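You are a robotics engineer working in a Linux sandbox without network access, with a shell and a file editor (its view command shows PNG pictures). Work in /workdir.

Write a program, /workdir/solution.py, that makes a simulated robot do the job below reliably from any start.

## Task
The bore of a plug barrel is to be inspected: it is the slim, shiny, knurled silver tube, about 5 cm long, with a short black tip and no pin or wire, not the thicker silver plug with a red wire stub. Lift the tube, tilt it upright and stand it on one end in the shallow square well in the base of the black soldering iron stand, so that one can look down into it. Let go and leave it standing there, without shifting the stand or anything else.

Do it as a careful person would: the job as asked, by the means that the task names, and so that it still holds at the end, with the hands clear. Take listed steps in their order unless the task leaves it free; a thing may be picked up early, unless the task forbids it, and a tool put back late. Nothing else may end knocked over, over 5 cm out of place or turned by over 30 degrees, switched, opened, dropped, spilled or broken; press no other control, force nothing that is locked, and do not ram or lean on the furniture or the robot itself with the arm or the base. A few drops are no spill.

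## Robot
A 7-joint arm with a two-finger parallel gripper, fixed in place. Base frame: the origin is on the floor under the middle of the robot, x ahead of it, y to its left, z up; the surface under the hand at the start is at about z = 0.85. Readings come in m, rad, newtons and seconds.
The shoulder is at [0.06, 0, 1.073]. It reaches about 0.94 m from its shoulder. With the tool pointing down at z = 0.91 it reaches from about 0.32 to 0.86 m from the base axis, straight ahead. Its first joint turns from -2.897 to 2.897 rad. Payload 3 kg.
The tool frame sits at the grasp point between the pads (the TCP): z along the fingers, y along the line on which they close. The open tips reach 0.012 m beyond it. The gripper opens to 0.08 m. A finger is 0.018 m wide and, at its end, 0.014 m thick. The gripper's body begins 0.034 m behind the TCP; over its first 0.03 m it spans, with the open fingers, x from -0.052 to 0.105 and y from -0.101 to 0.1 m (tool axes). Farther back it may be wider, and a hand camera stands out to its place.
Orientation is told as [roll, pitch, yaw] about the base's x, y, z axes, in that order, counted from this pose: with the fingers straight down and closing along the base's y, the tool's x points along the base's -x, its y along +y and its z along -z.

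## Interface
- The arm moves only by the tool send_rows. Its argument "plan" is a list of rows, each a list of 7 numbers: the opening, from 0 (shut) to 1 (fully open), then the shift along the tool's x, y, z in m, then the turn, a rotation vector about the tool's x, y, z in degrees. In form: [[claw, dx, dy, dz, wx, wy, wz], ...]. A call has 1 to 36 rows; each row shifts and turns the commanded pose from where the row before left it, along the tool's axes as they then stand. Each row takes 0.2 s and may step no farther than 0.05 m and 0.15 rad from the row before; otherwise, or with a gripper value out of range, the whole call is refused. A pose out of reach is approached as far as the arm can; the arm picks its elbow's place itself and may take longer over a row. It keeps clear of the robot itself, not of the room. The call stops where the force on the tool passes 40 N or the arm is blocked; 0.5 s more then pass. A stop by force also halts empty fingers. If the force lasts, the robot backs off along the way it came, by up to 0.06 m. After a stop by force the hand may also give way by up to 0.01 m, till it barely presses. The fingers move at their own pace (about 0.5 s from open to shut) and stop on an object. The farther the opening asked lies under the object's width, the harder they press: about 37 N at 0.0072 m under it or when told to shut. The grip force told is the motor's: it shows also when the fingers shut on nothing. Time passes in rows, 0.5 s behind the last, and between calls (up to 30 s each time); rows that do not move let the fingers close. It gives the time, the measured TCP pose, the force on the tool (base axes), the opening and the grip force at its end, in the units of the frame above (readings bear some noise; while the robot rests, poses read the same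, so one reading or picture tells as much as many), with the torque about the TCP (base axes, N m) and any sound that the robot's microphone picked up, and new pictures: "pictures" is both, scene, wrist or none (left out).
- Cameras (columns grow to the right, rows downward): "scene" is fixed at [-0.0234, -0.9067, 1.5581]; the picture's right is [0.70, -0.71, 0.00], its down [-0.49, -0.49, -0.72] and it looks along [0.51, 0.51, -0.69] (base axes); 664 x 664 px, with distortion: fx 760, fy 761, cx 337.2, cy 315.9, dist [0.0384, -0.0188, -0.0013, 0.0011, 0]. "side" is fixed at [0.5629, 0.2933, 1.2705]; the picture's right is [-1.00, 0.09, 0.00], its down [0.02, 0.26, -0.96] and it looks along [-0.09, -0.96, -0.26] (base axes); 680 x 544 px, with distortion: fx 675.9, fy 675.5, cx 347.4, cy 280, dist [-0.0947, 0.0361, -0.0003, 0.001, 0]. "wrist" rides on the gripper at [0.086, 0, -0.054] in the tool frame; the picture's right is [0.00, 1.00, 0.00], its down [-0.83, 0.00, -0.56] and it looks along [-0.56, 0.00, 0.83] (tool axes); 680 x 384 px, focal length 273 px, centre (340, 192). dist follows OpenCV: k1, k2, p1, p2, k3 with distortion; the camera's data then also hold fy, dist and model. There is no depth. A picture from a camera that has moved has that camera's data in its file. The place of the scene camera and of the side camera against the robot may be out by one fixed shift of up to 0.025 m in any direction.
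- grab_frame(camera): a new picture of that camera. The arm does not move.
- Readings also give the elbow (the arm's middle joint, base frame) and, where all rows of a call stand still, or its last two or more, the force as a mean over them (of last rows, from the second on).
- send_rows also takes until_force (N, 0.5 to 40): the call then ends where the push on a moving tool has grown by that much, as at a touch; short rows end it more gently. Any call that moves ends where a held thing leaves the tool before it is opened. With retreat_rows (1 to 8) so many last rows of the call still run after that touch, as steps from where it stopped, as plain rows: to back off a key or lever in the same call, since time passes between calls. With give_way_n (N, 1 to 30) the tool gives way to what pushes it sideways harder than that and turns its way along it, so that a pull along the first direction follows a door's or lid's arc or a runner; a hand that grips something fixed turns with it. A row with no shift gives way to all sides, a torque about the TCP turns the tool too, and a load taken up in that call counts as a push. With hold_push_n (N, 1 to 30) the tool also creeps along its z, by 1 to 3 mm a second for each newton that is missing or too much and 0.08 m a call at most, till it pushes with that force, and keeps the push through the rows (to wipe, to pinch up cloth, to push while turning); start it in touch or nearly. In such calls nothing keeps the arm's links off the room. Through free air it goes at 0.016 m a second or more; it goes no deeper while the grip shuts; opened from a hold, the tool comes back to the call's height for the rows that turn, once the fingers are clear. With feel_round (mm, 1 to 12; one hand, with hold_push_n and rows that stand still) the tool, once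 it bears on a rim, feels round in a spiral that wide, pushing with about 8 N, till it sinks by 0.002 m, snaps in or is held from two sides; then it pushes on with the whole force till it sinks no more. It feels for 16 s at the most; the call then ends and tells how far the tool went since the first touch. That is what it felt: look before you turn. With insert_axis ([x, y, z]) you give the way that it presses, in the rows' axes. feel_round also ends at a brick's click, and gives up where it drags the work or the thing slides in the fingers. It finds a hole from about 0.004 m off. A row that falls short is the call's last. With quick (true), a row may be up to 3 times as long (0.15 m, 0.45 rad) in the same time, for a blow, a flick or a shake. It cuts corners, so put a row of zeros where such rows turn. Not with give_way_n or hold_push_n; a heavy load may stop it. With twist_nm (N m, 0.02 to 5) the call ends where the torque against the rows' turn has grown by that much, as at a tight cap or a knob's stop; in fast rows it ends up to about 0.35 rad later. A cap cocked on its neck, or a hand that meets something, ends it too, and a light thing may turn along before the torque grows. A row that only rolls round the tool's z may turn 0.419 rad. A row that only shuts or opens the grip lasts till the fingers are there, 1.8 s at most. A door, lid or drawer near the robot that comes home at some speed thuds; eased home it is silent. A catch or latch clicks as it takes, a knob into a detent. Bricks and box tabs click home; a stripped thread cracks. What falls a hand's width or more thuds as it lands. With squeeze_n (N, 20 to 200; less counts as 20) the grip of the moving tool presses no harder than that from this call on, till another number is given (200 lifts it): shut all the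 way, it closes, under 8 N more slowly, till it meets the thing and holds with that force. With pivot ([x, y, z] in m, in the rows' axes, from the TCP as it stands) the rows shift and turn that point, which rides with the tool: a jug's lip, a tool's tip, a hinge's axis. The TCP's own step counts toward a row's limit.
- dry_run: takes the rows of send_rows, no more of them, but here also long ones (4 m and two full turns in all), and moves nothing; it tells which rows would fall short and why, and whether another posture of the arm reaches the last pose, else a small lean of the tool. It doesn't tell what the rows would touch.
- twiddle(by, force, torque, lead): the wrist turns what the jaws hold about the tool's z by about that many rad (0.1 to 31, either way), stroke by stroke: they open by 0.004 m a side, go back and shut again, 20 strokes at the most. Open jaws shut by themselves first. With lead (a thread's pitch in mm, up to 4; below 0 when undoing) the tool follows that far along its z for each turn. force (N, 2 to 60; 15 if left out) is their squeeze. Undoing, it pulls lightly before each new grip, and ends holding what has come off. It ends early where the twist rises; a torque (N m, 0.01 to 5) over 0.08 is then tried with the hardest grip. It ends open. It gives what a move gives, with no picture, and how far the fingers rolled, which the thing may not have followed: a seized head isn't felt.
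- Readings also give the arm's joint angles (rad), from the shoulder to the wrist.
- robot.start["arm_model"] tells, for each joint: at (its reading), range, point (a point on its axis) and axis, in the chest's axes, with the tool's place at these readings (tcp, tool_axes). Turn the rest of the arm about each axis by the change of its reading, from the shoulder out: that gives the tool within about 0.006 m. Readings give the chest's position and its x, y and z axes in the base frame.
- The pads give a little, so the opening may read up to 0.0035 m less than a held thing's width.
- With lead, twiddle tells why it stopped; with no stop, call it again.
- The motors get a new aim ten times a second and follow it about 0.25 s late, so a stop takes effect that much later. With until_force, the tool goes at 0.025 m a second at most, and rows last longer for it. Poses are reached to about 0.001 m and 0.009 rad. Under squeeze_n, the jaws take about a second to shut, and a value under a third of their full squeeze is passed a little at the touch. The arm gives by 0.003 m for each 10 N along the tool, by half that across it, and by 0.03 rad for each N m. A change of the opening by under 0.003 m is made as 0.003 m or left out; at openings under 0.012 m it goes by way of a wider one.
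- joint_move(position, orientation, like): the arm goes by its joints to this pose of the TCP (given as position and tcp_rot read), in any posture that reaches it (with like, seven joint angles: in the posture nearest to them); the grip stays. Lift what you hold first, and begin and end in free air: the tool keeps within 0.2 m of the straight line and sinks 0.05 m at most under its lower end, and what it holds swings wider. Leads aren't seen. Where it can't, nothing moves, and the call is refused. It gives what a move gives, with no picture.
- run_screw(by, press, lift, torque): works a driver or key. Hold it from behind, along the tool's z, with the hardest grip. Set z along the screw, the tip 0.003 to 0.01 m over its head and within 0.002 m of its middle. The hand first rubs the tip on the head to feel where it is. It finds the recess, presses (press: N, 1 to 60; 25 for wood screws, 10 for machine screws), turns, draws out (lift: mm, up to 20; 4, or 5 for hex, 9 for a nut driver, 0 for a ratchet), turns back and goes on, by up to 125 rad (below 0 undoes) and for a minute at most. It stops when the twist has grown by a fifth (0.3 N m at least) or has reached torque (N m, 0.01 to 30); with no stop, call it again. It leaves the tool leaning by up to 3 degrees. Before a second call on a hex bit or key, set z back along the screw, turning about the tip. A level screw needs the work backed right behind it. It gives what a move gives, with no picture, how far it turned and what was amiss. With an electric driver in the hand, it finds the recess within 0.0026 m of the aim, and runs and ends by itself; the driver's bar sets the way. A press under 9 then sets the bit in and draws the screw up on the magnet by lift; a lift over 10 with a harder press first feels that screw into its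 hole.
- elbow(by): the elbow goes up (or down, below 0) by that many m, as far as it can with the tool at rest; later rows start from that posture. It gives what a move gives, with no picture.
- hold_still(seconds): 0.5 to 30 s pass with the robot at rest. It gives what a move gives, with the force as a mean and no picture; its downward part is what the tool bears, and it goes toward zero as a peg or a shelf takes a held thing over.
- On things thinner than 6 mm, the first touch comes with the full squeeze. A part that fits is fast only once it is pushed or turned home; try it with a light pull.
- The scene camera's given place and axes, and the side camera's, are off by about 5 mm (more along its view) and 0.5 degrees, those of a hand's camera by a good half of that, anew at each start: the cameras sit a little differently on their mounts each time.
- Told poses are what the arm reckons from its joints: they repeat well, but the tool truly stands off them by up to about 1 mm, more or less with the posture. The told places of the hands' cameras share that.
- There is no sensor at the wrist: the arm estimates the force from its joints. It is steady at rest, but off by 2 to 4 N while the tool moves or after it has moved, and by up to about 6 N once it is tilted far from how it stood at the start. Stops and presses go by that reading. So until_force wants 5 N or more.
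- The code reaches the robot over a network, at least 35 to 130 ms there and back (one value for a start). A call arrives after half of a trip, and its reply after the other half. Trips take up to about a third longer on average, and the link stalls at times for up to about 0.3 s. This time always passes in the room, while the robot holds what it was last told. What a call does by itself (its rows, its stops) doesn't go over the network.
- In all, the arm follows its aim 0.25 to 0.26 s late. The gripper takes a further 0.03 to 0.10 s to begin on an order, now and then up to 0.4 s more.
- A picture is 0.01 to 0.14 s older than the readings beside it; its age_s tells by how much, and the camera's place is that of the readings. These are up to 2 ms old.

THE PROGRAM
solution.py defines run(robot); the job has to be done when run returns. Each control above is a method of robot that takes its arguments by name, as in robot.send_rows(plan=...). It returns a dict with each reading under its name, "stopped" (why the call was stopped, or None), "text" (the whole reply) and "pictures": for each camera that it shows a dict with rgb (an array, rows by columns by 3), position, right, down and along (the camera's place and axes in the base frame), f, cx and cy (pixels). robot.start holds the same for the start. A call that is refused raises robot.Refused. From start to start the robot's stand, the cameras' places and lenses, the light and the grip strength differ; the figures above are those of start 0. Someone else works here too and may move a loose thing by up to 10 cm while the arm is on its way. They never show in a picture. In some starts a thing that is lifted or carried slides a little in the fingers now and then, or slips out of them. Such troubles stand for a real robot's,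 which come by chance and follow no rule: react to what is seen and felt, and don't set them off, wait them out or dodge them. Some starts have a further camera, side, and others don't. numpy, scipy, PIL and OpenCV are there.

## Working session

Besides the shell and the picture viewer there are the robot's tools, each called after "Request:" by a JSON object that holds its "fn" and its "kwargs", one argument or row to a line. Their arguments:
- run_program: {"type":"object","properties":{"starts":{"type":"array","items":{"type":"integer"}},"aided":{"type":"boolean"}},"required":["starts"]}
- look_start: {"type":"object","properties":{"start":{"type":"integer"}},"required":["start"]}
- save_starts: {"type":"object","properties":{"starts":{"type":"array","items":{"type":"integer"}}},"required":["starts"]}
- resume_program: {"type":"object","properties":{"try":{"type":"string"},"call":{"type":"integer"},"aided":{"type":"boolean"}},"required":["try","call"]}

Start 0 reads:
time_s: 0.0
position: [0.4388, -0.1025, 1.1509]
tcp_rot: [0.0, 0.0, 0.002]
contact_force: [0.0, 0.0, 0.0]
moment: [0.0, 0.0, 0.0]
gripper_width: 0.08
grasp_force: 0.1
joint angles: [-0.225, -0.525, -0.033, 2.384, -0.017, 1.285, -0.251]
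elbow: [-0.0259, 0.017, 1.388]
chest position: [-0.0001, 0.0, 1.073]
chest axes: [[1.0, 0.0002, 0.0], [-0.0002, 1.0, 0.0], [0.0, 0.0, 1.0]]
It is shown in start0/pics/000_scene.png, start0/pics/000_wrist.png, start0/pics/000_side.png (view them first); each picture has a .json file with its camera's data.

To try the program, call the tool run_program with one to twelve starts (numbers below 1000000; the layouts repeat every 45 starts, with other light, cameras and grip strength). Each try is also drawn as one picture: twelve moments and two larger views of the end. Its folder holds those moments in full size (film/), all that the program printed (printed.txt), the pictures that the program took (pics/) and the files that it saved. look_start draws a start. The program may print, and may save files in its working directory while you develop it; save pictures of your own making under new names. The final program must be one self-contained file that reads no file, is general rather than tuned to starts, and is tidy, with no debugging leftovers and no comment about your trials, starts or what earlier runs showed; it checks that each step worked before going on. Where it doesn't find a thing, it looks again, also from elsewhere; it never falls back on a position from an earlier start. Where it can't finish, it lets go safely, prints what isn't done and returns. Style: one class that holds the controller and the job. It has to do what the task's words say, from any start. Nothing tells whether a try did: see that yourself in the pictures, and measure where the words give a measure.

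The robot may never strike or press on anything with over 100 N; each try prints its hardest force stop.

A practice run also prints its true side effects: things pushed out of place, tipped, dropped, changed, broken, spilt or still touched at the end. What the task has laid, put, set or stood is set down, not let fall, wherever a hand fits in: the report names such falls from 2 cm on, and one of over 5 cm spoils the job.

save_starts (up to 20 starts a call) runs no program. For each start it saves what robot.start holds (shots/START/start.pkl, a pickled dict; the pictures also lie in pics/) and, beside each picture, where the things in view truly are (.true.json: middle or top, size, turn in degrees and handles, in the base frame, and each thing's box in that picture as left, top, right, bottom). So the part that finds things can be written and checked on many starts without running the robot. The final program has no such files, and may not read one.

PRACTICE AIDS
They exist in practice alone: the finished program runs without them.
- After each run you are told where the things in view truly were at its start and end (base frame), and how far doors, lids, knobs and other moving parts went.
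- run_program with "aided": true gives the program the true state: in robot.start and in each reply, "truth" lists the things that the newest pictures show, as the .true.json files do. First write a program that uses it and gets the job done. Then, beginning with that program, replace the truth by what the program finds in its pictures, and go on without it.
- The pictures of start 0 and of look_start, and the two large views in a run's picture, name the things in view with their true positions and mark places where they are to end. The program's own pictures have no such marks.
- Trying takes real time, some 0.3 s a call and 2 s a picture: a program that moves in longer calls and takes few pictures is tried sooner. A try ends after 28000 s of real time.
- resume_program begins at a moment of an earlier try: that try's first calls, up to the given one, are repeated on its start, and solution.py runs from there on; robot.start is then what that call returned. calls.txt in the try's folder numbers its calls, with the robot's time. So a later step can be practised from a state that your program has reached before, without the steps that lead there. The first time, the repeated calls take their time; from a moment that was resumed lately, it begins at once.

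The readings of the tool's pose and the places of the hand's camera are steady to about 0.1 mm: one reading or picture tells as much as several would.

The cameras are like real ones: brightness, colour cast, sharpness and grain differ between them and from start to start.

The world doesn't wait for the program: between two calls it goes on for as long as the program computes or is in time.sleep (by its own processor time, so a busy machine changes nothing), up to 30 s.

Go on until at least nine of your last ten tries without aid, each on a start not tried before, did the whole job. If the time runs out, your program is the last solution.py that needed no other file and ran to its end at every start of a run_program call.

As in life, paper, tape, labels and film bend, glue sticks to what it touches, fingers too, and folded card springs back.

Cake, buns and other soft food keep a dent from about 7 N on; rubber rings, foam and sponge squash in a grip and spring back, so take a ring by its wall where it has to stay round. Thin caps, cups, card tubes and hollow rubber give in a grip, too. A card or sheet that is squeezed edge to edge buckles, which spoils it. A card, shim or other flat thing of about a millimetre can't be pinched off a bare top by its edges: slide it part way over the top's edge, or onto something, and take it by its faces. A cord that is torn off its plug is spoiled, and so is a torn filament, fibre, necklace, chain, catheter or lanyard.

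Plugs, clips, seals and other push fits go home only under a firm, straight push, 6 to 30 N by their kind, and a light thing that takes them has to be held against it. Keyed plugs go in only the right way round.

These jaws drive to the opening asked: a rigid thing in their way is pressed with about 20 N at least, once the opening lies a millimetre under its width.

```bash
cd /workdir; ls -laR . | head -50; cat start0/pics/*.json; nproc; free -g; python3 -c "import cv2, scipy, numpy, sys; print(cv2.__version__, scipy.__version__, numpy.__version__, sys.version)"
```

```text
.:
total 16
drwxr-xr-x  4 agent agent 4096 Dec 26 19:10 .
drwxr-xr-x 22 root  root  4096 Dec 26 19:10 ..
drwxr-xr-x  2 agent agent 4096 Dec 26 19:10 pics
drwxr-xr-x  3 agent agent 4096 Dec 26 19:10 start0

./pics:
total 8
drwxr-xr-x 2 agent agent 4096 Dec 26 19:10 .
drwxr-xr-x 4 agent agent 4096 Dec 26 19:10 ..

./start0:
total 12
drwxr-xr-x 3 agent agent 4096 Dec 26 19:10 .
drwxr-xr-x 4 agent agent 4096 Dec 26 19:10 ..
drwxr-xr-x 2 agent agent 4096 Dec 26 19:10 pics

./start0/pics:
total 1492
drwxr-xr-x 2 agent agent   4096 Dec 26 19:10 .
drwxr-xr-x 3 agent agent   4096 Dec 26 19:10 ..
-rw-r--r-- 1 agent agent    279 Jan  1  1970 000_scene.json
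-rw-r--r-- 1 agent agent 615875 Jan  1  1970 000_scene.png
-rw-r--r-- 1 agent agent    274 Jan  1  1970 000_side.json
-rw-r--r-- 1 agent agent 490711 Jan  1  1970 000_side.png
-rw-r--r-- 1 agent agent    197 Jan  1  1970 000_wrist.json
-rw-r--r-- 1 agent agent 397076 Jan  1  1970 000_wrist.png
{"position": [-0.0234, -0.9067, 1.5581], "right": [0.7044, -0.7098, 0.0], "down": [-0.4903, -0.4866, -0.7231], "along": [0.5132, 0.5093, -0.6908], "f": 760.0, "cx": 337.2, "cy": 315.9, "fy": 761.0, "dist": [0.0384, -0.0188, -0.0013, 0.0011, 0], "model": "radial", "age_s": 0.097}{"position": [0.5629, 0.2933, 1.2705], "right": [-0.9958, 0.0912, 0.0], "down": [0.024, 0.2625, -0.9646], "along": [-0.088, -0.9606, -0.2636], "f": 675.9, "cx": 347.4, "cy": 280.0, "fy": 675.5, "dist": [-0.0947, 0.0361, -0.0003, 0.001, 0], "model": "radial", "age_s": 0.109}{"position": [0.3522, -0.1034, 1.2061], "right": [-0.0043, 1.0, -0.0001], "down": [0.8268, 0.0036, 0.5625], "along": [0.5625, 0.0023, -0.8268], "f": 272.7, "cx": 340.0, "cy": 192.0, "age_s": 0.037}2
               total        used        free      shared  buff/cache   available
Mem:               3           0           3           0           0           3
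Swap:              0           0           0
4.12.0 1.16.1 2.3.5 3.13.15 (main, Aug  5 2026, 12:25:43) [GCC 15.3.0]
```

View /workdir/start0/pics/000_scene.png

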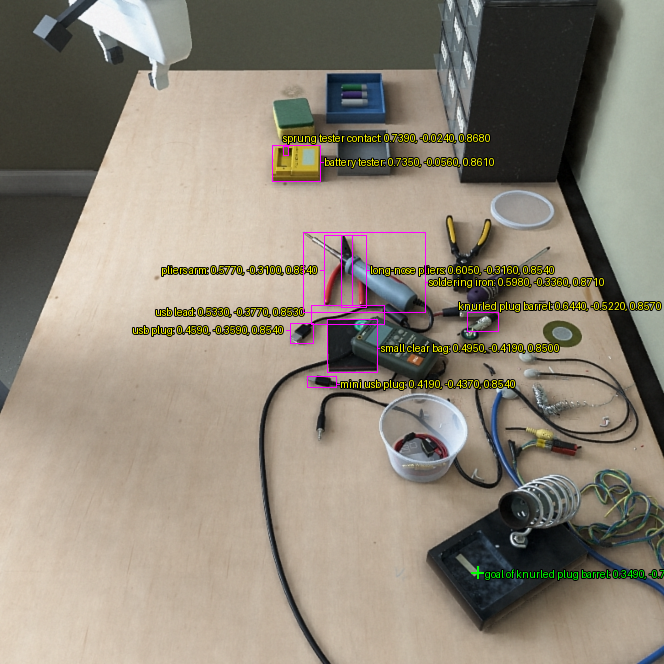

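View /workdir/start0/pics/000_wrist.png

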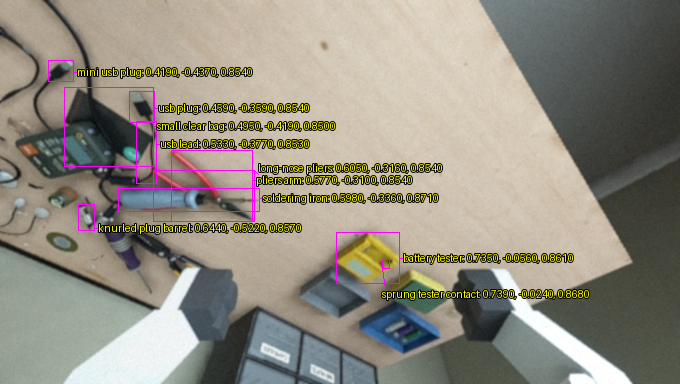

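View /workdir/start0/pics/000_side.png

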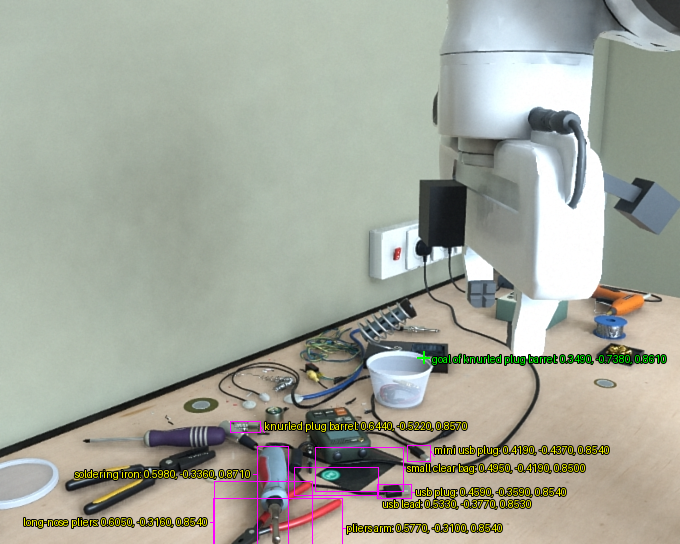

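Request:
{"fn": "save_starts", "kwargs": {
  "starts": [0,1,2,3,4,5,6,7,8,9,10,11,12,13,14,15,16,17,18,19]
}}

```text
shots/0: start.pkl, pics/000_scene.true.json, pics/000_wrist.true.json, pics/000_side.true.json
shots/1: start.pkl, pics/000_scene.true.json, pics/000_wrist.true.json, pics/000_side.true.json
shots/2: start.pkl, pics/000_scene.true.json, pics/000_wrist.true.json, pics/000_side.true.json
shots/3: start.pkl, pics/000_scene.true.json, pics/000_wrist.true.json, pics/000_side.true.json
shots/4: start.pkl, pics/000_scene.true.json, pics/000_wrist.true.json, pics/000_side.true.json
shots/5: start.pkl, pics/000_scene.true.json, pics/000_wrist.true.json, pics/000_side.true.json
shots/6: start.pkl, pics/000_scene.true.json, pics/000_wrist.true.json, pics/000_side.true.json
shots/7: start.pkl, pics/000_scene.true.json, pics/000_wrist.true.json, pics/000_side.true.json
shots/8: start.pkl, pics/000_scene.true.json, pics/000_wrist.true.json, pics/000_side.true.json
shots/9: start.pkl, pics/000_scene.true.json, pics/000_wrist.true.json, pics/000_side.true.json
shots/10: start.pkl, pics/000_scene.true.json, pics/000_wrist.true.json, pics/000_side.true.json
shots/11: start.pkl, pics/000_scene.true.json, pics/000_wrist.true.json, pics/000_side.true.json
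shots/12: start.pkl, pics/000_scene.true.json, pics/000_wrist.true.json, pics/000_side.true.json
shots/13: start.pkl, pics/000_scene.true.json, pics/000_wrist.true.json, pics/000_side.true.json
shots/14: start.pkl, pics/000_scene.true.json, pics/000_wrist.true.json, pics/000_side.true.json
shots/15: start.pkl, pics/000_scene.true.json, pics/000_wrist.true.json, pics/000_side.true.json
shots/16: start.pkl, pics/000_scene.true.json, pics/000_wrist.true.json, pics/000_side.true.json
shots/17: start.pkl, pics/000_scene.true.json, pics/000_wrist.true.json, pics/000_side.true.json
shots/18: start.pkl, pics/000_scene.true.json, pics/000_wrist.true.json, pics/000_side.true.json
shots/19: start.pkl, pics/000_scene.true.json, pics/000_wrist.true.json, pics/000_side.true.json
```

```bash
cd /workdir; ls -la shots/0 shots/0/pics; cat shots/0/pics/000_scene.true.json; python3 -c "
import pickle
d=pickle.load(open('shots/0/start.pkl','rb'))
for k,v in d.items():
    if k=='pictures':
        for c,p in v.items():
            print(c,{a:(b if a!='rgb' else b.shape) for a,b in p.items()})
    else: print(k,v)
"
```

```text
shots/0:
total 3156
drwxr-xr-x  3 agent agent    4096 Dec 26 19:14 .
drwxr-xr-x 22 agent agent    4096 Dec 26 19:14 ..
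drwxr-xr-x  2 agent agent    4096 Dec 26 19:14 pics
-rw-r--r--  1 agent agent 3219097 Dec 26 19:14 start.pkl

shots/0/pics:
total 1516
drwxr-xr-x 2 agent agent   4096 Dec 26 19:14 .
drwxr-xr-x 3 agent agent   4096 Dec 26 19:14 ..
-rw-r--r-- 1 agent agent    279 Jan  1  1970 000_scene.json
-rw-r--r-- 1 agent agent 625726 Jan  1  1970 000_scene.png
-rw-r--r-- 1 agent agent   2115 Jan  1  1970 000_scene.true.json
-rw-r--r-- 1 agent agent    274 Jan  1  1970 000_side.json
-rw-r--r-- 1 agent agent 497436 Jan  1  1970 000_side.png
-rw-r--r-- 1 agent agent   2057 Jan  1  1970 000_side.true.json
-rw-r--r-- 1 agent agent    197 Jan  1  1970 000_wrist.json
-rw-r--r-- 1 agent agent 391966 Jan  1  1970 000_wrist.png
-rw-r--r-- 1 agent agent   2106 Jan  1  1970 000_wrist.true.json
{"time_s": 0.0, "things": [{"name": "knurled plug barrel", "centre": [0.644, -0.522, 0.857], "size": [0.014, 0.014, 0.048], "yaw": 86.0, "tilt": 90, "foot_top_z": [0.85, 0.864], "box": [467, 312, 498, 331]}, {"name": "iron stand sponge well", "top": [0.349, -0.738, 0.861], "size": [0.05, 0.062], "yaw": 167.0}, {"name": "pliers arm", "centre": [0.577, -0.31, 0.854], "moves": "turns", "axis": [0.0, 0.0, -1.0], "pivot": [0.619, -0.291, 0.854], "now": -0.0, "shut_open": [0.0, 30.0], "box": [324, 235, 352, 305]}, {"name": "usb plug", "centre": [0.459, -0.359, 0.854], "size": [0.03, 0.016, 0.008], "yaw": 7.0, "tilt": 0, "foot_top_z": [0.85, 0.858], "box": [290, 323, 313, 343]}, {"name": "long-nose pliers", "centre": [0.605, -0.316, 0.854], "size": [0.159, 0.033, 0.009], "yaw": -135.0, "tilt": 0, "foot_top_z": [0.85, 0.859], "box": [341, 235, 366, 307]}, {"name": "usb lead", "centre": [0.533, -0.377, 0.853], "corners": [[0.574, -0.411, 0.858], [0.573, -0.405, 0.857], [0.481, -0.357, 0.854], [0.481, -0.357, 0.854]],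 "top_z": 0.858, "box": [311, 305, 384, 324]}, {"name": "battery tester", "centre": [0.735, -0.056, 0.861], "size": [0.084, 0.08, 0.022], "yaw": -135.0, "tilt": 0, "foot_top_z": [0.85, 0.872], "box": [272, 145, 320, 181]}, {"name": "sprung tester contact", "centre": [0.739, -0.024, 0.868], "moves": "slides", "axis": [0.71, 0.71, 0.0], "now": -0.0, "shut_open": [0.0, 0.003], "box": [283, 146, 288, 155]}, {"name": "soldering iron", "centre": [0.598, -0.336, 0.871], "size": [0.224, 0.033, 0.029], "yaw": 92.0, "tilt": 9, "foot_top_z": [0.846, 0.896], "box": [303, 232, 425, 312]}, {"name": "small clear bag", "centre": [0.495, -0.419, 0.85], "corners": [[0.485, -0.475, 0.85], [0.551, -0.406, 0.85], [0.506, -0.363, 0.85], [0.44, -0.433, 0.85]], "top_z": 0.85, "own_corners": [[0.506, -0.363, 0.85], [0.44, -0.433, 0.85], [0.485, -0.475, 0.85], [0.551, -0.406, 0.85]], "lies_open": 1.0, "box": [327, 319, 377, 372]}, {"name": "mini usb plug", "centre": [0.419, -0.437, 0.854], "size": [0.03, 0.01, 0.008], "yaw": -61.0, "tilt": 0, "foot_top_z": [0.85, 0.858], "box": [307, 376, 336, 387]}]}stopped None
text time_s: 0.0
position: [0.4388, -0.1025, 1.1509]
tcp_rot: [0.0, 0.0, 0.002]
contact_force: [0.0, 0.0, 0.0]
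moment: [0.0, 0.0, 0.0]
gripper_width: 0.08
grasp_force: 0.1
joint angles: [-0.225, -0.525, -0.033, 2.384, -0.017, 1.285, -0.251]
elbow: [-0.0259, 0.017, 1.388]
chest position: [-0.0001, 0.0, 1.073]
chest axes: [[1.0, 0.0002, 0.0], [-0.0002, 1.0, 0.0], [0.0, 0.0, 1.0]]
time_s 0.0
position [0.4388, -0.1025, 1.1509]
tcp_rot [0.0, 0.0, 0.002]
contact_force [0.0, 0.0, 0.0]
moment [0.0, 0.0, 0.0]
gripper_width 0.08
grasp_force 0.1
joint angles [-0.225, -0.525, -0.033, 2.384, -0.017, 1.285, -0.251]
elbow [-0.0259, 0.017, 1.388]
chest position [-0.0001, 0.0, 1.073]
chest axes [[1.0, 0.0002, 0.0], [-0.0002, 1.0, 0.0], [0.0, 0.0, 1.0]]
scene {'position': array([-0.0234, -0.9067,  1.5581]), 'right': array([ 0.7044, -0.7098,  0.    ]), 'down': array([-0.4903, -0.4866, -0.7231]), 'along': array([ 0.5132,  0.5093, -0.6908]), 'f': 760.0, 'cx': 337.2, 'cy': 315.9, 'fy': 761.0, 'dist': array([ 0.0384, -0.0188, -0.0013,  0.0011,  0.    ]), 'model': 'radial', 'age_s': 0.097, 'rgb': (664, 664, 3)}
wrist {'position': array([ 0.3522, -0.1034,  1.2061]), 'right': array([-4.3e-03,  1.0e+00, -1.0e-04]), 'down': array([0.8268, 0.0036, 0.5625]), 'along': array([ 0.5625,  0.0023, -0.8268]), 'f': 272.7, 'cx': 340.0, 'cy': 192.0, 'age_s': 0.037, 'rgb': (384, 680, 3)}
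side {'position': array([0.5629, 0.2933, 1.2705]), 'right': array([-0.9958,  0.0912,  0.    ]), 'down': array([ 0.024 ,  0.2625, -0.9646]), 'along': array([-0.088 , -0.9606, -0.2636]), 'f': 675.9, 'cx': 347.4, 'cy': 280.0, 'fy': 675.5, 'dist': array([-0.0947,  0.0361, -0.0003,  0.001 ,  0.    ]), 'model': 'radial', 'age_s': 0.109, 'rgb': (544, 680, 3)}
arm_model {'at': [-0.22445, -0.52517, -0.03351, 2.38342, -0.0171, 1.28369, -0.25098], 'range': [[-2.86234, 2.86234], [-1.72788, 1.72788], [-2.86234, 2.86234], [0.10472, 3.03687], [-2.86234, 2.86234], [-0.57596, 3.12414], [-3.64774, 2.07694]], 'point': [[0.06, 0.0, 0.0], [0.06, 0.0, 0.0], [-0.0945, 0.0353, 0.2734], [-0.0255, 0.0167, 0.3147], [0.3537, -0.0811, 0.2849], [0.3537, -0.0811, 0.2849], [0.439, -0.1027, 0.1779]], 'axis': [[0.0, 0.0, 1.0], [0.2226, 0.9749, 0.0], [-0.4888, 0.1116, 0.8652], [0.2508, 0.9679, 0.0168], [0.9295, -0.2359, -0.2836], [0.2461, 0.9692, 0.0005], [-0.0003, 0.0006, -1.0]], 'slides': [False, False, False, False, False, False, False], 'tcp': [0.4389, -0.1026, 0.0779], 'tool_axes': [[-1.0, -0.0022, 0.0003], [-0.0022, 1.0, 0.0006], [-0.0003, 0.0006, -1.0]]}
```

Request:
{"fn": "save_starts", "kwargs": {
  "starts": [20,21,22,23,24,25,26,27,28,29,30,31,32,33,34,35,36,37,38,39]
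}}

```text
shots/20: start.pkl, pics/000_scene.true.json, pics/000_wrist.true.json, pics/000_side.true.json
shots/21: start.pkl, pics/000_scene.true.json, pics/000_wrist.true.json, pics/000_side.true.json
shots/22: start.pkl, pics/000_scene.true.json, pics/000_wrist.true.json, pics/000_side.true.json
shots/23: start.pkl, pics/000_scene.true.json, pics/000_wrist.true.json, pics/000_side.true.json
shots/24: start.pkl, pics/000_scene.true.json, pics/000_wrist.true.json, pics/000_side.true.json
shots/25: start.pkl, pics/000_scene.true.json, pics/000_wrist.true.json, pics/000_side.true.json
shots/26: start.pkl, pics/000_scene.true.json, pics/000_wrist.true.json, pics/000_side.true.json
shots/27: start.pkl, pics/000_scene.true.json, pics/000_wrist.true.json, pics/000_side.true.json
shots/28: start.pkl, pics/000_scene.true.json, pics/000_wrist.true.json, pics/000_side.true.json
shots/29: start.pkl, pics/000_scene.true.json, pics/000_wrist.true.json, pics/000_side.true.json
shots/30: start.pkl, pics/000_scene.true.json, pics/000_wrist.true.json, pics/000_side.true.json
shots/31: start.pkl, pics/000_scene.true.json, pics/000_wrist.true.json, pics/000_side.true.json
shots/32: start.pkl, pics/000_scene.true.json, pics/000_wrist.true.json, pics/000_side.true.json
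shots/33: start.pkl, pics/000_scene.true.json, pics/000_wrist.true.json, pics/000_side.true.json
shots/34: start.pkl, pics/000_scene.true.json, pics/000_wrist.true.json, pics/000_side.true.json
shots/35: start.pkl, pics/000_scene.true.json, pics/000_wrist.true.json, pics/000_side.true.json
shots/36: start.pkl, pics/000_scene.true.json, pics/000_wrist.true.json, pics/000_side.true.json
shots/37: start.pkl, pics/000_scene.true.json, pics/000_wrist.true.json, pics/000_side.true.json
shots/38: start.pkl, pics/000_scene.true.json, pics/000_wrist.true.json, pics/000_side.true.json
shots/39: start.pkl, pics/000_scene.true.json, pics/000_wrist.true.json, pics/000_side.true.json
```

Request:
{"fn": "save_starts", "kwargs": {
  "starts": [40,41,42,43,44,45,46,47,48,49,50,51,52,53,54,55,56,57,58,59]
}}

```text
shots/40: start.pkl, pics/000_scene.true.json, pics/000_wrist.true.json, pics/000_side.true.json
shots/41: start.pkl, pics/000_scene.true.json, pics/000_wrist.true.json, pics/000_side.true.json
shots/42: start.pkl, pics/000_scene.true.json, pics/000_wrist.true.json, pics/000_side.true.json
shots/43: start.pkl, pics/000_scene.true.json, pics/000_wrist.true.json, pics/000_side.true.json
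shots/44: start.pkl, pics/000_scene.true.json, pics/000_wrist.true.json, pics/000_side.true.json
shots/45: start.pkl, pics/000_scene.true.json, pics/000_wrist.true.json, pics/000_side.true.json
shots/46: start.pkl, pics/000_scene.true.json, pics/000_wrist.true.json, pics/000_side.true.json
shots/47: start.pkl, pics/000_scene.true.json, pics/000_wrist.true.json, pics/000_side.true.json
shots/48: start.pkl, pics/000_scene.true.json, pics/000_wrist.true.json, pics/000_side.true.json
shots/49: start.pkl, pics/000_scene.true.json, pics/000_wrist.true.json, pics/000_side.true.json
shots/50: start.pkl, pics/000_scene.true.json, pics/000_wrist.true.json, pics/000_side.true.json
shots/51: start.pkl, pics/000_scene.true.json, pics/000_wrist.true.json, pics/000_side.true.json
shots/52: start.pkl, pics/000_scene.true.json, pics/000_wrist.true.json, pics/000_side.true.json
shots/53: start.pkl, pics/000_scene.true.json, pics/000_wrist.true.json, pics/000_side.true.json
shots/54: start.pkl, pics/000_scene.true.json, pics/000_wrist.true.json, pics/000_side.true.json
shots/55: start.pkl, pics/000_scene.true.json, pics/000_wrist.true.json, pics/000_side.true.json
shots/56: start.pkl, pics/000_scene.true.json, pics/000_wrist.true.json, pics/000_side.true.json
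shots/57: start.pkl, pics/000_scene.true.json, pics/000_wrist.true.json, pics/000_side.true.json
shots/58: start.pkl, pics/000_scene.true.json, pics/000_wrist.true.json, pics/000_side.true.json
shots/59: start.pkl, pics/000_scene.true.json, pics/000_wrist.true.json, pics/000_side.true.json
```

```bash
cd /workdir; cat > tab.py <<'E'
import pickle, json, glob, os, numpy as np
for s in sorted(int(x) for x in os.listdir('shots')):
    d=pickle.load(open(f'shots/{s}/start.pkl','rb'))
    T={}
    for f in glob.glob(f'shots/{s}/pics/*.true.json'):
        for t in json.load(open(f))['things']:
            T[t['name']]=t
    b=T.get('knurled plug barrel'); w=T.get('iron stand sponge well')
    print(s, list(d['pictures']), d['position'], d['tcp_rot'], '| B', b and (b['centre'],b['size'],b['yaw'],b['tilt']), '| W', w and (w['top'],w['size'],w['yaw']), d['pictures']['scene']['position'], d['chest position'], d['pictures']['scene']['rgb'].shape)
E
python3 tab.py
```

```text
0 ['scene', 'wrist', 'side'] [0.4388, -0.1025, 1.1509] [0.0, 0.0, 0.002] | B ([0.644, -0.522, 0.857], [0.014, 0.014, 0.048], 86.0, 90) | W ([0.349, -0.738, 0.861], [0.05, 0.062], 167.0) [-0.0234 -0.9067  1.5581] [-0.0001, 0.0, 1.073] (664, 664, 3)
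1 ['scene', 'wrist', 'side'] [0.3098, -0.3738, 1.1665] [-0.002, 0.002, 0.002] | B ([0.715, -0.452, 0.857], [0.014, 0.014, 0.048], 86.0, 90) | W ([0.419, -0.667, 0.861], [0.05, 0.062], 167.0) [ 0.0573 -0.745   1.5911] [-0.0002, -0.0001, 1.073] (664, 664, 3)
2 ['scene', 'wrist', 'side'] [0.2128, -0.4159, 1.127] [0.0, 0.0, -0.002] | B ([0.679, -0.487, 0.857], [0.014, 0.014, 0.048], 86.0, 90) | W ([0.384, -0.703, 0.861], [0.05, 0.062], 167.0) [-0.0671 -1.2545  1.6672] [-0.0001, 0.0, 1.0731] (664, 664, 3)
3 ['scene', 'wrist', 'side'] [0.2115, -0.3813, 1.1926] [0.0, 0.0, 0.0] | B ([0.644, -0.522, 0.857], [0.014, 0.014, 0.048], 86.0, 90) | W ([0.348, -0.738, 0.861], [0.05, 0.062], 167.0) [-0.162  -0.7797  1.5006] [-0.0001, -0.0, 1.073] (664, 664, 3)
4 ['scene', 'wrist', 'side'] [0.0824, -0.5146, 1.2064] [-0.002, 0.0, 0.004] | B ([0.715, -0.452, 0.857], [0.014, 0.014, 0.048], 86.0, 90) | W ([0.419, -0.667, 0.861], [0.05, 0.062], 167.0) [0.6167 0.0186 1.6208] [-0.0001, -0.0001, 1.0731] (664, 664, 3)
5 ['scene', 'wrist', 'side'] [0.4674, 0.2065, 1.2145] [0.0, 0.0, 0.0] | B ([0.825, 0.136, 0.857], [0.014, 0.014, 0.048], 131.0, 90) | W ([0.768, -0.226, 0.861], [0.05, 0.062], -148.0) [0.7085 0.5745 1.5181] [0.0, -0.0002, 1.073] (664, 664, 3)
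6 ['scene', 'wrist', 'side'] [0.3035, -0.2548, 1.1273] [0.0, 0.0, 0.0] | B ([0.644, -0.522, 0.857], [0.014, 0.014, 0.048], 86.0, 90) | W ([0.349, -0.738, 0.861], [0.05, 0.062], 167.0) [-0.1701 -0.8051  1.4912] [0.0, -0.0001, 1.073] (664, 664, 3)
7 ['scene', 'wrist', 'side'] [0.2259, -0.3196, 1.1755] [0.002, 0.0, 0.0] | B ([0.715, -0.452, 0.857], [0.014, 0.014, 0.048], 86.0, 90) | W ([0.419, -0.667, 0.861], [0.05, 0.062], 167.0) [ 0.8379 -0.0923  1.5893] [0.0, 0.0, 1.073] (664, 664, 3)
8 ['scene', 'wrist', 'side'] [0.5149, -0.1732, 1.1829] [0.0, -0.002, -0.002] | B ([0.679, -0.487, 0.857], [0.014, 0.014, 0.048], 86.0, 90) | W ([0.384, -0.703, 0.861], [0.05, 0.062], 167.0) [ 0.1013 -0.8771  1.5878] [-0.0001, -0.0001, 1.0731] (664, 664, 3)
9 ['scene', 'wrist', 'side'] [0.1526, -0.4386, 1.1441] [0.0, 0.0, 0.0] | B ([0.644, -0.522, 0.857], [0.014, 0.014, 0.048], 86.0, 90) | W ([0.348, -0.738, 0.861], [0.05, 0.062], 167.0) [-0.2019 -0.7501  1.4671] [0.0, -0.0, 1.0729] (664, 664, 3)
10 ['scene', 'wrist', 'side'] [0.2759, -0.3033, 1.1907] [0.0, 0.0, 0.0] | B ([0.715, -0.452, 0.857], [0.014, 0.014, 0.048], 86.0, 90) | W ([0.419, -0.667, 0.861], [0.05, 0.062], 167.0) [0.6637 0.1261 1.4823] [-0.0, -0.0, 1.073] (664, 664, 3)
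11 ['scene', 'wrist', 'side'] [0.0184, -0.502, 1.1179] [-0.002, 0.0, 0.0] | B ([0.679, -0.487, 0.857], [0.014, 0.014, 0.048], 86.0, 90) | W ([0.384, -0.703, 0.861], [0.05, 0.062], 167.0) [-0.2516 -0.6965  1.4982] [-0.0001, 0.0, 1.0731] (664, 664, 3)
12 ['scene', 'wrist', 'side'] [0.4208, -0.2411, 1.1213] [0.0, 0.0, 0.0] | B ([0.644, -0.522, 0.857], [0.014, 0.014, 0.048], 86.0, 90) | W ([0.348, -0.738, 0.861], [0.05, 0.062], 167.0) [ 0.1914 -1.0704  1.5161] [0.0, 0.0004, 1.0732] (664, 664, 3)
13 ['scene', 'wrist', 'side'] [0.2886, -0.3749, 1.144] [0.0, 0.002, 0.0] | B ([0.715, -0.452, 0.857], [0.014, 0.014, 0.048], 86.0, 90) | W ([0.419, -0.667, 0.861], [0.05, 0.062], 167.0) [ 0.0427 -0.6113  1.6354] [-0.0, -0.0, 1.0731] (664, 664, 3)
14 ['scene', 'wrist', 'side'] [0.3639, -0.1208, 1.1794] [0.0, 0.0, 0.0] | B ([0.679, -0.487, 0.857], [0.014, 0.014, 0.048], 86.0, 90) | W ([0.384, -0.703, 0.861], [0.05, 0.062], 167.0) [0.637  0.0546 1.5836] [0.0002, 0.0, 1.0729] (664, 664, 3)
15 ['scene', 'wrist', 'side'] [0.1254, -0.3856, 1.1471] [0.0, 0.0, 0.0] | B ([0.644, -0.522, 0.857], [0.014, 0.014, 0.048], 86.0, 90) | W ([0.348, -0.738, 0.861], [0.05, 0.062], 167.0) [0.6415 0.0155 1.5424] [-0.0001, -0.0, 1.073] (664, 664, 3)
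16 ['scene', 'wrist', 'side'] [0.4258, -0.1175, 1.1427] [0.0, 0.0, 0.0] | B ([0.715, -0.452, 0.857], [0.014, 0.014, 0.048], 86.0, 90) | W ([0.419, -0.667, 0.861], [0.05, 0.062], 167.0) [-0.1126 -0.4372  1.5748] [-0.0, -0.0, 1.073] (664, 664, 3)
17 ['scene', 'wrist', 'side'] [0.3844, -0.2304, 1.1738] [0.002, 0.0, 0.0] | B ([0.679, -0.487, 0.857], [0.014, 0.014, 0.048], 86.0, 90) | W ([0.384, -0.703, 0.861], [0.05, 0.062], 167.0) [-0.5293 -0.6547  1.5813] [-0.0001, 0.0, 1.0727] (664, 664, 3)
18 ['scene', 'wrist', 'side'] [0.4109, -0.1297, 1.2114] [-0.002, -0.002, 0.002] | B ([0.644, -0.522, 0.857], [0.014, 0.014, 0.048], 86.0, 90) | W ([0.349, -0.738, 0.861], [0.05, 0.062], 167.0) [-0.0734 -0.4436  1.7011] [0.0, -0.0001, 1.0731] (664, 664, 3)
19 ['scene', 'wrist', 'side'] [0.4238, -0.0622, 1.183] [-0.002, -0.001, 0.0] | B ([0.715, -0.452, 0.857], [0.014, 0.014, 0.048], 86.0, 90) | W ([0.419, -0.667, 0.861], [0.05, 0.062], 167.0) [-0.0274 -0.5475  1.673 ] [-0.0001, 0.0001, 1.0729] (664, 664, 3)
20 ['scene', 'wrist', 'side'] [0.2761, -0.3037, 1.2173] [0.0, 0.0, 0.002] | B ([0.679, -0.487, 0.857], [0.014, 0.014, 0.048], 86.0, 90) | W ([0.384, -0.703, 0.861], [0.05, 0.062], 167.0) [-0.0338 -0.8334  1.5488] [0.0002, -0.0001, 1.0729] (664, 664, 3)
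21 ['scene', 'wrist', 'side'] [0.1143, -0.3594, 1.1126] [0.002, 0.0, -0.002] | B ([0.644, -0.522, 0.857], [0.014, 0.014, 0.048], 86.0, 90) | W ([0.348, -0.738, 0.861], [0.05, 0.062], 167.0) [0.4959 0.0965 1.5344] [-0.0, 0.0, 1.0731] (664, 664, 3)
22 ['scene', 'wrist', 'side'] [0.0321, -0.4182, 1.1392] [0.0, -0.002, 0.0] | B ([0.715, -0.452, 0.857], [0.014, 0.014, 0.048], 86.0, 90) | W ([0.419, -0.667, 0.861], [0.05, 0.062], 167.0) [0.6877 0.0606 1.596 ] [-0.0002, -0.0001, 1.0731] (664, 664, 3)
23 ['scene', 'wrist', 'side'] [0.3975, -0.0276, 1.1778] [0.002, 0.0, -0.002] | B ([0.679, -0.487, 0.857], [0.014, 0.014, 0.048], 86.0, 90) | W ([0.384, -0.703, 0.861], [0.05, 0.062], 167.0) [ 0.0389 -0.9208  1.5749] [-0.0001, 0.0001, 1.0731] (664, 664, 3)
24 ['scene', 'wrist', 'side'] [0.0544, -0.5553, 1.1588] [0.0, 0.0, 0.0] | B ([0.644, -0.522, 0.857], [0.014, 0.014, 0.048], 86.0, 90) | W ([0.349, -0.738, 0.861], [0.05, 0.062], 167.0) [ 0.7346 -0.0594  1.5051] [-0.0, 0.0001, 1.073] (664, 664, 3)
25 ['scene', 'wrist', 'side'] [0.0396, -0.4215, 1.1947] [0.0, 0.0, 0.0] | B ([0.715, -0.452, 0.857], [0.014, 0.014, 0.048], 86.0, 90) | W ([0.419, -0.667, 0.861], [0.05, 0.062], 167.0) [0.5181 0.0642 1.6615] [0.0002, -0.0001, 1.0732] (664, 664, 3)
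26 ['scene', 'wrist', 'side'] [0.1669, -0.3405, 1.1795] [-0.002, 0.0, 0.0] | B ([0.679, -0.487, 0.857], [0.014, 0.014, 0.048], 86.0, 90) | W ([0.384, -0.703, 0.861], [0.05, 0.062], 167.0) [0.4754 0.2059 1.4134] [0.0001, -0.0002, 1.0731] (664, 664, 3)
27 ['scene', 'wrist', 'side'] [0.482, -0.1534, 1.2069] [0.0, 0.0, 0.0] | B ([0.644, -0.522, 0.857], [0.014, 0.014, 0.048], 86.0, 90) | W ([0.349, -0.738, 0.861], [0.05, 0.062], 167.0) [-0.2513 -0.5524  1.4534] [-0.0, 0.0, 1.073] (664, 664, 3)
28 ['scene', 'wrist', 'side'] [0.4743, -0.1928, 1.1539] [0.0, 0.0, 0.001] | B ([0.715, -0.452, 0.857], [0.014, 0.014, 0.048], 86.0, 90) | W ([0.419, -0.667, 0.861], [0.05, 0.062], 167.0) [ 0.0042 -0.647   1.5943] [-0.0, 0.0, 1.0732] (664, 664, 3)
29 ['scene', 'wrist', 'side'] [0.3628, -0.198, 1.1315] [0.0, 0.0, 0.0] | B ([0.679, -0.487, 0.857], [0.014, 0.014, 0.048], 86.0, 90) | W ([0.384, -0.703, 0.861], [0.05, 0.062], 167.0) [ 2.0000e-04 -8.0890e-01  1.5983e+00] [-0.0001, 0.0001, 1.0731] (664, 664, 3)
30 ['scene', 'wrist', 'side'] [0.2984, -0.3364, 1.2072] [0.0, 0.0, 0.0] | B ([0.715, -0.452, 0.857], [0.014, 0.014, 0.048], 86.0, 90) | W ([0.419, -0.667, 0.861], [0.05, 0.062], 167.0) [0.5811 0.1641 1.426 ] [0.0002, -0.0, 1.0729] (664, 664, 3)
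31 ['scene', 'wrist', 'side'] [0.5026, -0.1017, 1.2153] [0.0, 0.002, 0.0] | B ([0.679, -0.487, 0.857], [0.014, 0.014, 0.048], 86.0, 90) | W ([0.384, -0.703, 0.861], [0.05, 0.062], 167.0) [-0.068  -0.4463  1.6572] [0.0001, -0.0001, 1.073] (664, 664, 3)
32 ['scene', 'wrist', 'side'] [0.4914, -0.0666, 1.1136] [0.0, 0.0, 0.0] | B ([0.715, -0.452, 0.857], [0.014, 0.014, 0.048], 86.0, 90) | W ([0.419, -0.667, 0.861], [0.05, 0.062], 167.0) [ 0.0412 -0.9084  1.4791] [-0.0, 0.0, 1.0731] (664, 664, 3)
33 ['scene', 'wrist', 'side'] [0.015, -0.4221, 1.1502] [0.002, -0.002, -0.005] | B ([0.679, -0.487, 0.857], [0.014, 0.014, 0.048], 86.0, 90) | W ([0.384, -0.703, 0.861], [0.05, 0.062], 167.0) [ 0.8554 -0.0104  1.4798] [-0.0001, -0.0001, 1.0729] (664, 664, 3)
34 ['scene', 'wrist', 'side'] [0.2805, -0.4087, 1.1775] [-0.002, 0.0, 0.002] | B ([0.679, -0.487, 0.857], [0.014, 0.014, 0.048], 86.0, 90) | W ([0.384, -0.703, 0.861], [0.05, 0.062], 167.0) [ 0.0621 -0.8075  1.6034] [0.0001, 0.0001, 1.0729] (664, 664, 3)
35 ['scene', 'wrist', 'side'] [0.3334, -0.4136, 1.1932] [0.002, 0.001, 0.002] | B ([0.679, -0.487, 0.857], [0.014, 0.014, 0.048], 86.0, 90) | W ([0.384, -0.703, 0.861], [0.05, 0.062], 167.0) [ 0.7576 -0.023   1.4704] [0.0001, -0.0001, 1.0729] (664, 664, 3)
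36 ['scene', 'wrist', 'side'] [0.2391, -0.3574, 1.1463] [0.002, 0.0, 0.0] | B ([0.679, -0.487, 0.857], [0.014, 0.014, 0.048], 86.0, 90) | W ([0.384, -0.703, 0.861], [0.05, 0.062], 167.0) [-0.097  -0.7364  1.54  ] [-0.0001, 0.0, 1.0732] (664, 664, 3)
37 ['scene', 'wrist', 'side'] [0.3995, -0.2522, 1.1403] [0.0, -0.002, -0.004] | B ([0.679, -0.487, 0.857], [0.014, 0.014, 0.048], 86.0, 90) | W ([0.384, -0.703, 0.861], [0.05, 0.062], 167.0) [-0.1613 -0.5998  1.4881] [-0.0002, -0.0, 1.0731] (664, 664, 3)
38 ['scene', 'wrist', 'side'] [0.0469, -0.4118, 1.1392] [0.0, 0.0, 0.0] | B ([0.679, -0.487, 0.857], [0.014, 0.014, 0.048], 86.0, 90) | W ([0.384, -0.703, 0.861], [0.05, 0.062], 167.0) [-0.1844 -0.5336  1.5867] [-0.0001, -0.0001, 1.073] (664, 664, 3)
39 ['scene', 'wrist', 'side'] [0.3983, -0.2899, 1.1687] [-0.002, 0.0, 0.002] | B ([0.679, -0.487, 0.857], [0.014, 0.014, 0.048], 86.0, 90) | W ([0.384, -0.703, 0.861], [0.05, 0.062], 167.0) [0.6099 0.0817 1.4404] [-0.0001, -0.0001, 1.0731] (664, 664, 3)
40 ['scene', 'wrist', 'side'] [0.2625, -0.4027, 1.1944] [-0.002, -0.002, -0.002] | B ([0.679, -0.487, 0.857], [0.014, 0.014, 0.048], 86.0, 90) | W ([0.384, -0.703, 0.861], [0.05, 0.062], 167.0) [-0.1261 -1.1923  1.6813] [-0.0001, 0.0, 1.0731] (664, 664, 3)
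41 ['scene', 'wrist', 'side'] [0.0426, -0.5034, 1.1462] [0.0, 0.0, 0.0] | B ([0.679, -0.487, 0.857], [0.014, 0.014, 0.048], 86.0, 90) | W ([0.384, -0.703, 0.861], [0.05, 0.062], 167.0) [ 0.5546 -0.0179  1.6342] [-0.0001, 0.0001, 1.073] (664, 664, 3)
42 ['scene', 'wrist', 'side'] [0.5548, -0.0476, 1.1971] [0.0, 0.0, 0.0] | B ([0.825, 0.136, 0.857], [0.014, 0.014, 0.048], 131.0, 90) | W ([0.768, -0.226, 0.861], [0.05, 0.062], -148.0) [0.1462 0.6956 1.5991] [0.0001, -0.0001, 1.0731] (664, 664, 3)
43 ['scene', 'wrist', 'side'] [0.3718, -0.1497, 1.1815] [0.0, 0.0, 0.0] | B ([0.679, -0.487, 0.857], [0.014, 0.014, 0.048], 86.0, 90) | W ([0.384, -0.703, 0.861], [0.05, 0.062], 167.0) [-0.2583 -0.4273  1.9548] [0.0001, 0.0001, 1.073] (664, 664, 3)
44 ['scene', 'wrist', 'side'] [0.5535, -0.0576, 1.2074] [0.0, 0.0, 0.002] | B ([0.679, -0.487, 0.857], [0.014, 0.014, 0.048], 86.0, 90) | W ([0.384, -0.703, 0.861], [0.05, 0.062], 167.0) [-0.1623 -0.7264  1.4628] [0.0001, -0.0001, 1.073] (664, 664, 3)
45 ['scene', 'wrist', 'side'] [0.5094, -0.1353, 1.2158] [0.0, 0.0, 0.0] | B ([0.644, -0.522, 0.857], [0.014, 0.014, 0.048], 86.0, 90) | W ([0.349, -0.738, 0.861], [0.05, 0.062], 167.0) [ 0.2337 -1.0443  1.5869] [-0.0001, 0.0002, 1.0731] (664, 664, 3)
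46 ['scene', 'wrist', 'side'] [0.3818, -0.2989, 1.2155] [0.0, 0.002, 0.0] | B ([0.715, -0.452, 0.857], [0.014, 0.014, 0.048], 86.0, 90) | W ([0.419, -0.667, 0.861], [0.05, 0.062], 167.0) [0.6611 0.127  1.4215] [0.0001, -0.0001, 1.073] (664, 664, 3)
47 ['scene', 'wrist', 'side'] [0.1721, -0.4384, 1.1807] [0.0, 0.0, 0.0] | B ([0.679, -0.487, 0.857], [0.014, 0.014, 0.048], 86.0, 90) | W ([0.384, -0.703, 0.861], [0.05, 0.062], 167.0) [0.5848 0.0575 1.5246] [-0.0001, 0.0002, 1.0731] (664, 664, 3)
48 ['scene', 'wrist', 'side'] [0.3368, -0.2977, 1.2189] [0.002, 0.0, -0.002] | B ([0.644, -0.522, 0.857], [0.014, 0.014, 0.048], 86.0, 90) | W ([0.348, -0.738, 0.861], [0.05, 0.062], 167.0) [-0.2562 -1.1262  1.6997] [0.0001, 0.0, 1.0729] (664, 664, 3)
49 ['scene', 'wrist', 'side'] [0.0538, -0.4113, 1.1849] [0.0, 0.0, 0.002] | B ([0.715, -0.452, 0.857], [0.014, 0.014, 0.048], 86.0, 90) | W ([0.419, -0.667, 0.861], [0.05, 0.062], 167.0) [ 0.8357 -0.0832  1.6102] [-0.0001, -0.0, 1.0728] (664, 664, 3)
50 ['scene', 'wrist', 'side'] [0.3533, -0.1584, 1.1606] [0.0, 0.0, 0.0] | B ([0.825, 0.136, 0.857], [0.014, 0.014, 0.048], 131.0, 90) | W ([0.768, -0.226, 0.861], [0.05, 0.062], -148.0) [-0.0536  0.6713  1.5973] [0.0001, 0.0, 1.073] (664, 664, 3)
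51 ['scene', 'wrist', 'side'] [0.3797, -0.1388, 1.1534] [-0.002, 0.0, 0.0] | B ([0.644, -0.522, 0.857], [0.014, 0.014, 0.048], 86.0, 90) | W ([0.349, -0.738, 0.861], [0.05, 0.062], 167.0) [-0.0692 -0.5865  1.6816] [-0.0001, 0.0, 1.0728] (664, 664, 3)
52 ['scene', 'wrist', 'side'] [0.2853, -0.3317, 1.1486] [0.0, 0.0, 0.0] | B ([0.715, -0.452, 0.857], [0.014, 0.014, 0.048], 86.0, 90) | W ([0.419, -0.667, 0.861], [0.05, 0.062], 167.0) [-0.104  -0.7541  1.4482] [0.0, -0.0002, 1.073] (664, 664, 3)
53 ['scene', 'wrist', 'side'] [0.2604, -0.4033, 1.1452] [0.0, 0.0, 0.002] | B ([0.679, -0.487, 0.857], [0.014, 0.014, 0.048], 86.0, 90) | W ([0.384, -0.703, 0.861], [0.05, 0.062], 167.0) [-0.0484 -1.1339  1.7947] [-0.0, -0.0, 1.0728] (664, 664, 3)
54 ['scene', 'wrist', 'side'] [0.2856, -0.4179, 1.1643] [0.0, -0.002, 0.0] | B ([0.644, -0.522, 0.857], [0.014, 0.014, 0.048], 86.0, 90) | W ([0.348, -0.738, 0.861], [0.05, 0.062], 167.0) [ 0.7308 -0.0991  1.5292] [-0.0001, 0.0002, 1.0731] (664, 664, 3)
55 ['scene', 'wrist', 'side'] [0.4718, -0.1703, 1.1482] [0.0, 0.0, 0.0] | B ([0.715, -0.452, 0.857], [0.014, 0.014, 0.048], 86.0, 90) | W ([0.419, -0.667, 0.861], [0.05, 0.062], 167.0) [-0.0891 -0.6529  1.5084] [-0.0, -0.0001, 1.0731] (664, 664, 3)
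56 ['scene', 'wrist', 'side'] [0.0426, -0.375, 1.2101] [0.0, 0.0, 0.0] | B ([0.679, -0.487, 0.857], [0.014, 0.014, 0.048], 86.0, 90) | W ([0.384, -0.703, 0.861], [0.05, 0.062], 167.0) [-0.2718 -0.673   1.4588] [-0.0, 0.0, 1.0731] (664, 664, 3)
57 ['scene', 'wrist', 'side'] [0.2065, -0.3654, 1.1294] [-0.002, 0.0, 0.002] | B ([0.644, -0.522, 0.857], [0.014, 0.014, 0.048], 86.0, 90) | W ([0.348, -0.738, 0.861], [0.05, 0.062], 167.0) [-0.0596 -0.8128  1.5899] [-0.0, -0.0001, 1.0729] (664, 664, 3)
58 ['scene', 'wrist', 'side'] [0.0213, -0.3853, 1.1333] [0.0, 0.0, -0.002] | B ([0.715, -0.452, 0.857], [0.014, 0.014, 0.048], 86.0, 90) | W ([0.419, -0.667, 0.861], [0.05, 0.062], 167.0) [0.5096 0.2002 1.5455] [0.0, -0.0, 1.073] (664, 664, 3)
59 ['scene', 'wrist', 'side'] [0.2553, -0.351, 1.2129] [0.0, 0.0, 0.0] | B ([0.679, -0.487, 0.857], [0.014, 0.014, 0.048], 86.0, 90) | W ([0.384, -0.703, 0.861], [0.05, 0.062], 167.0) [ 0.0115 -0.9974  1.424 ] [-0.0, -0.0, 1.0729] (664, 664, 3)
```

```bash
cd /workdir; mkdir -p v; cat > mont.py <<'E'
import pickle, sys, numpy as np, cv2
def load(s): return pickle.load(open(f'shots/{s}/start.pkl','rb'))
cam=sys.argv[1]; ss=[int(x) for x in sys.argv[2].split(',')]; cols=int(sys.argv[3])
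ims=[]
for s in ss:
    im=load(s)['pictures'][cam]['rgb'][:,:,::-1].copy()
    cv2.putText(im,str(s),(5,25),0,0.9,(0,0,255),2)
    ims.append(im)
while len(ims)%cols: ims.append(ims[0]*0)
M=np.vstack([np.hstack(ims[i:i+cols]) for i in range(0,len(ims),cols)])
cv2.imwrite(sys.argv[4],M)
E
python3 mont.py scene 1,2,4,5,17,42 3 v/m1.png; python3 mont.py wrist 1,2,4,5,17,42 2 v/m2.png
```

```text
(no output)
```

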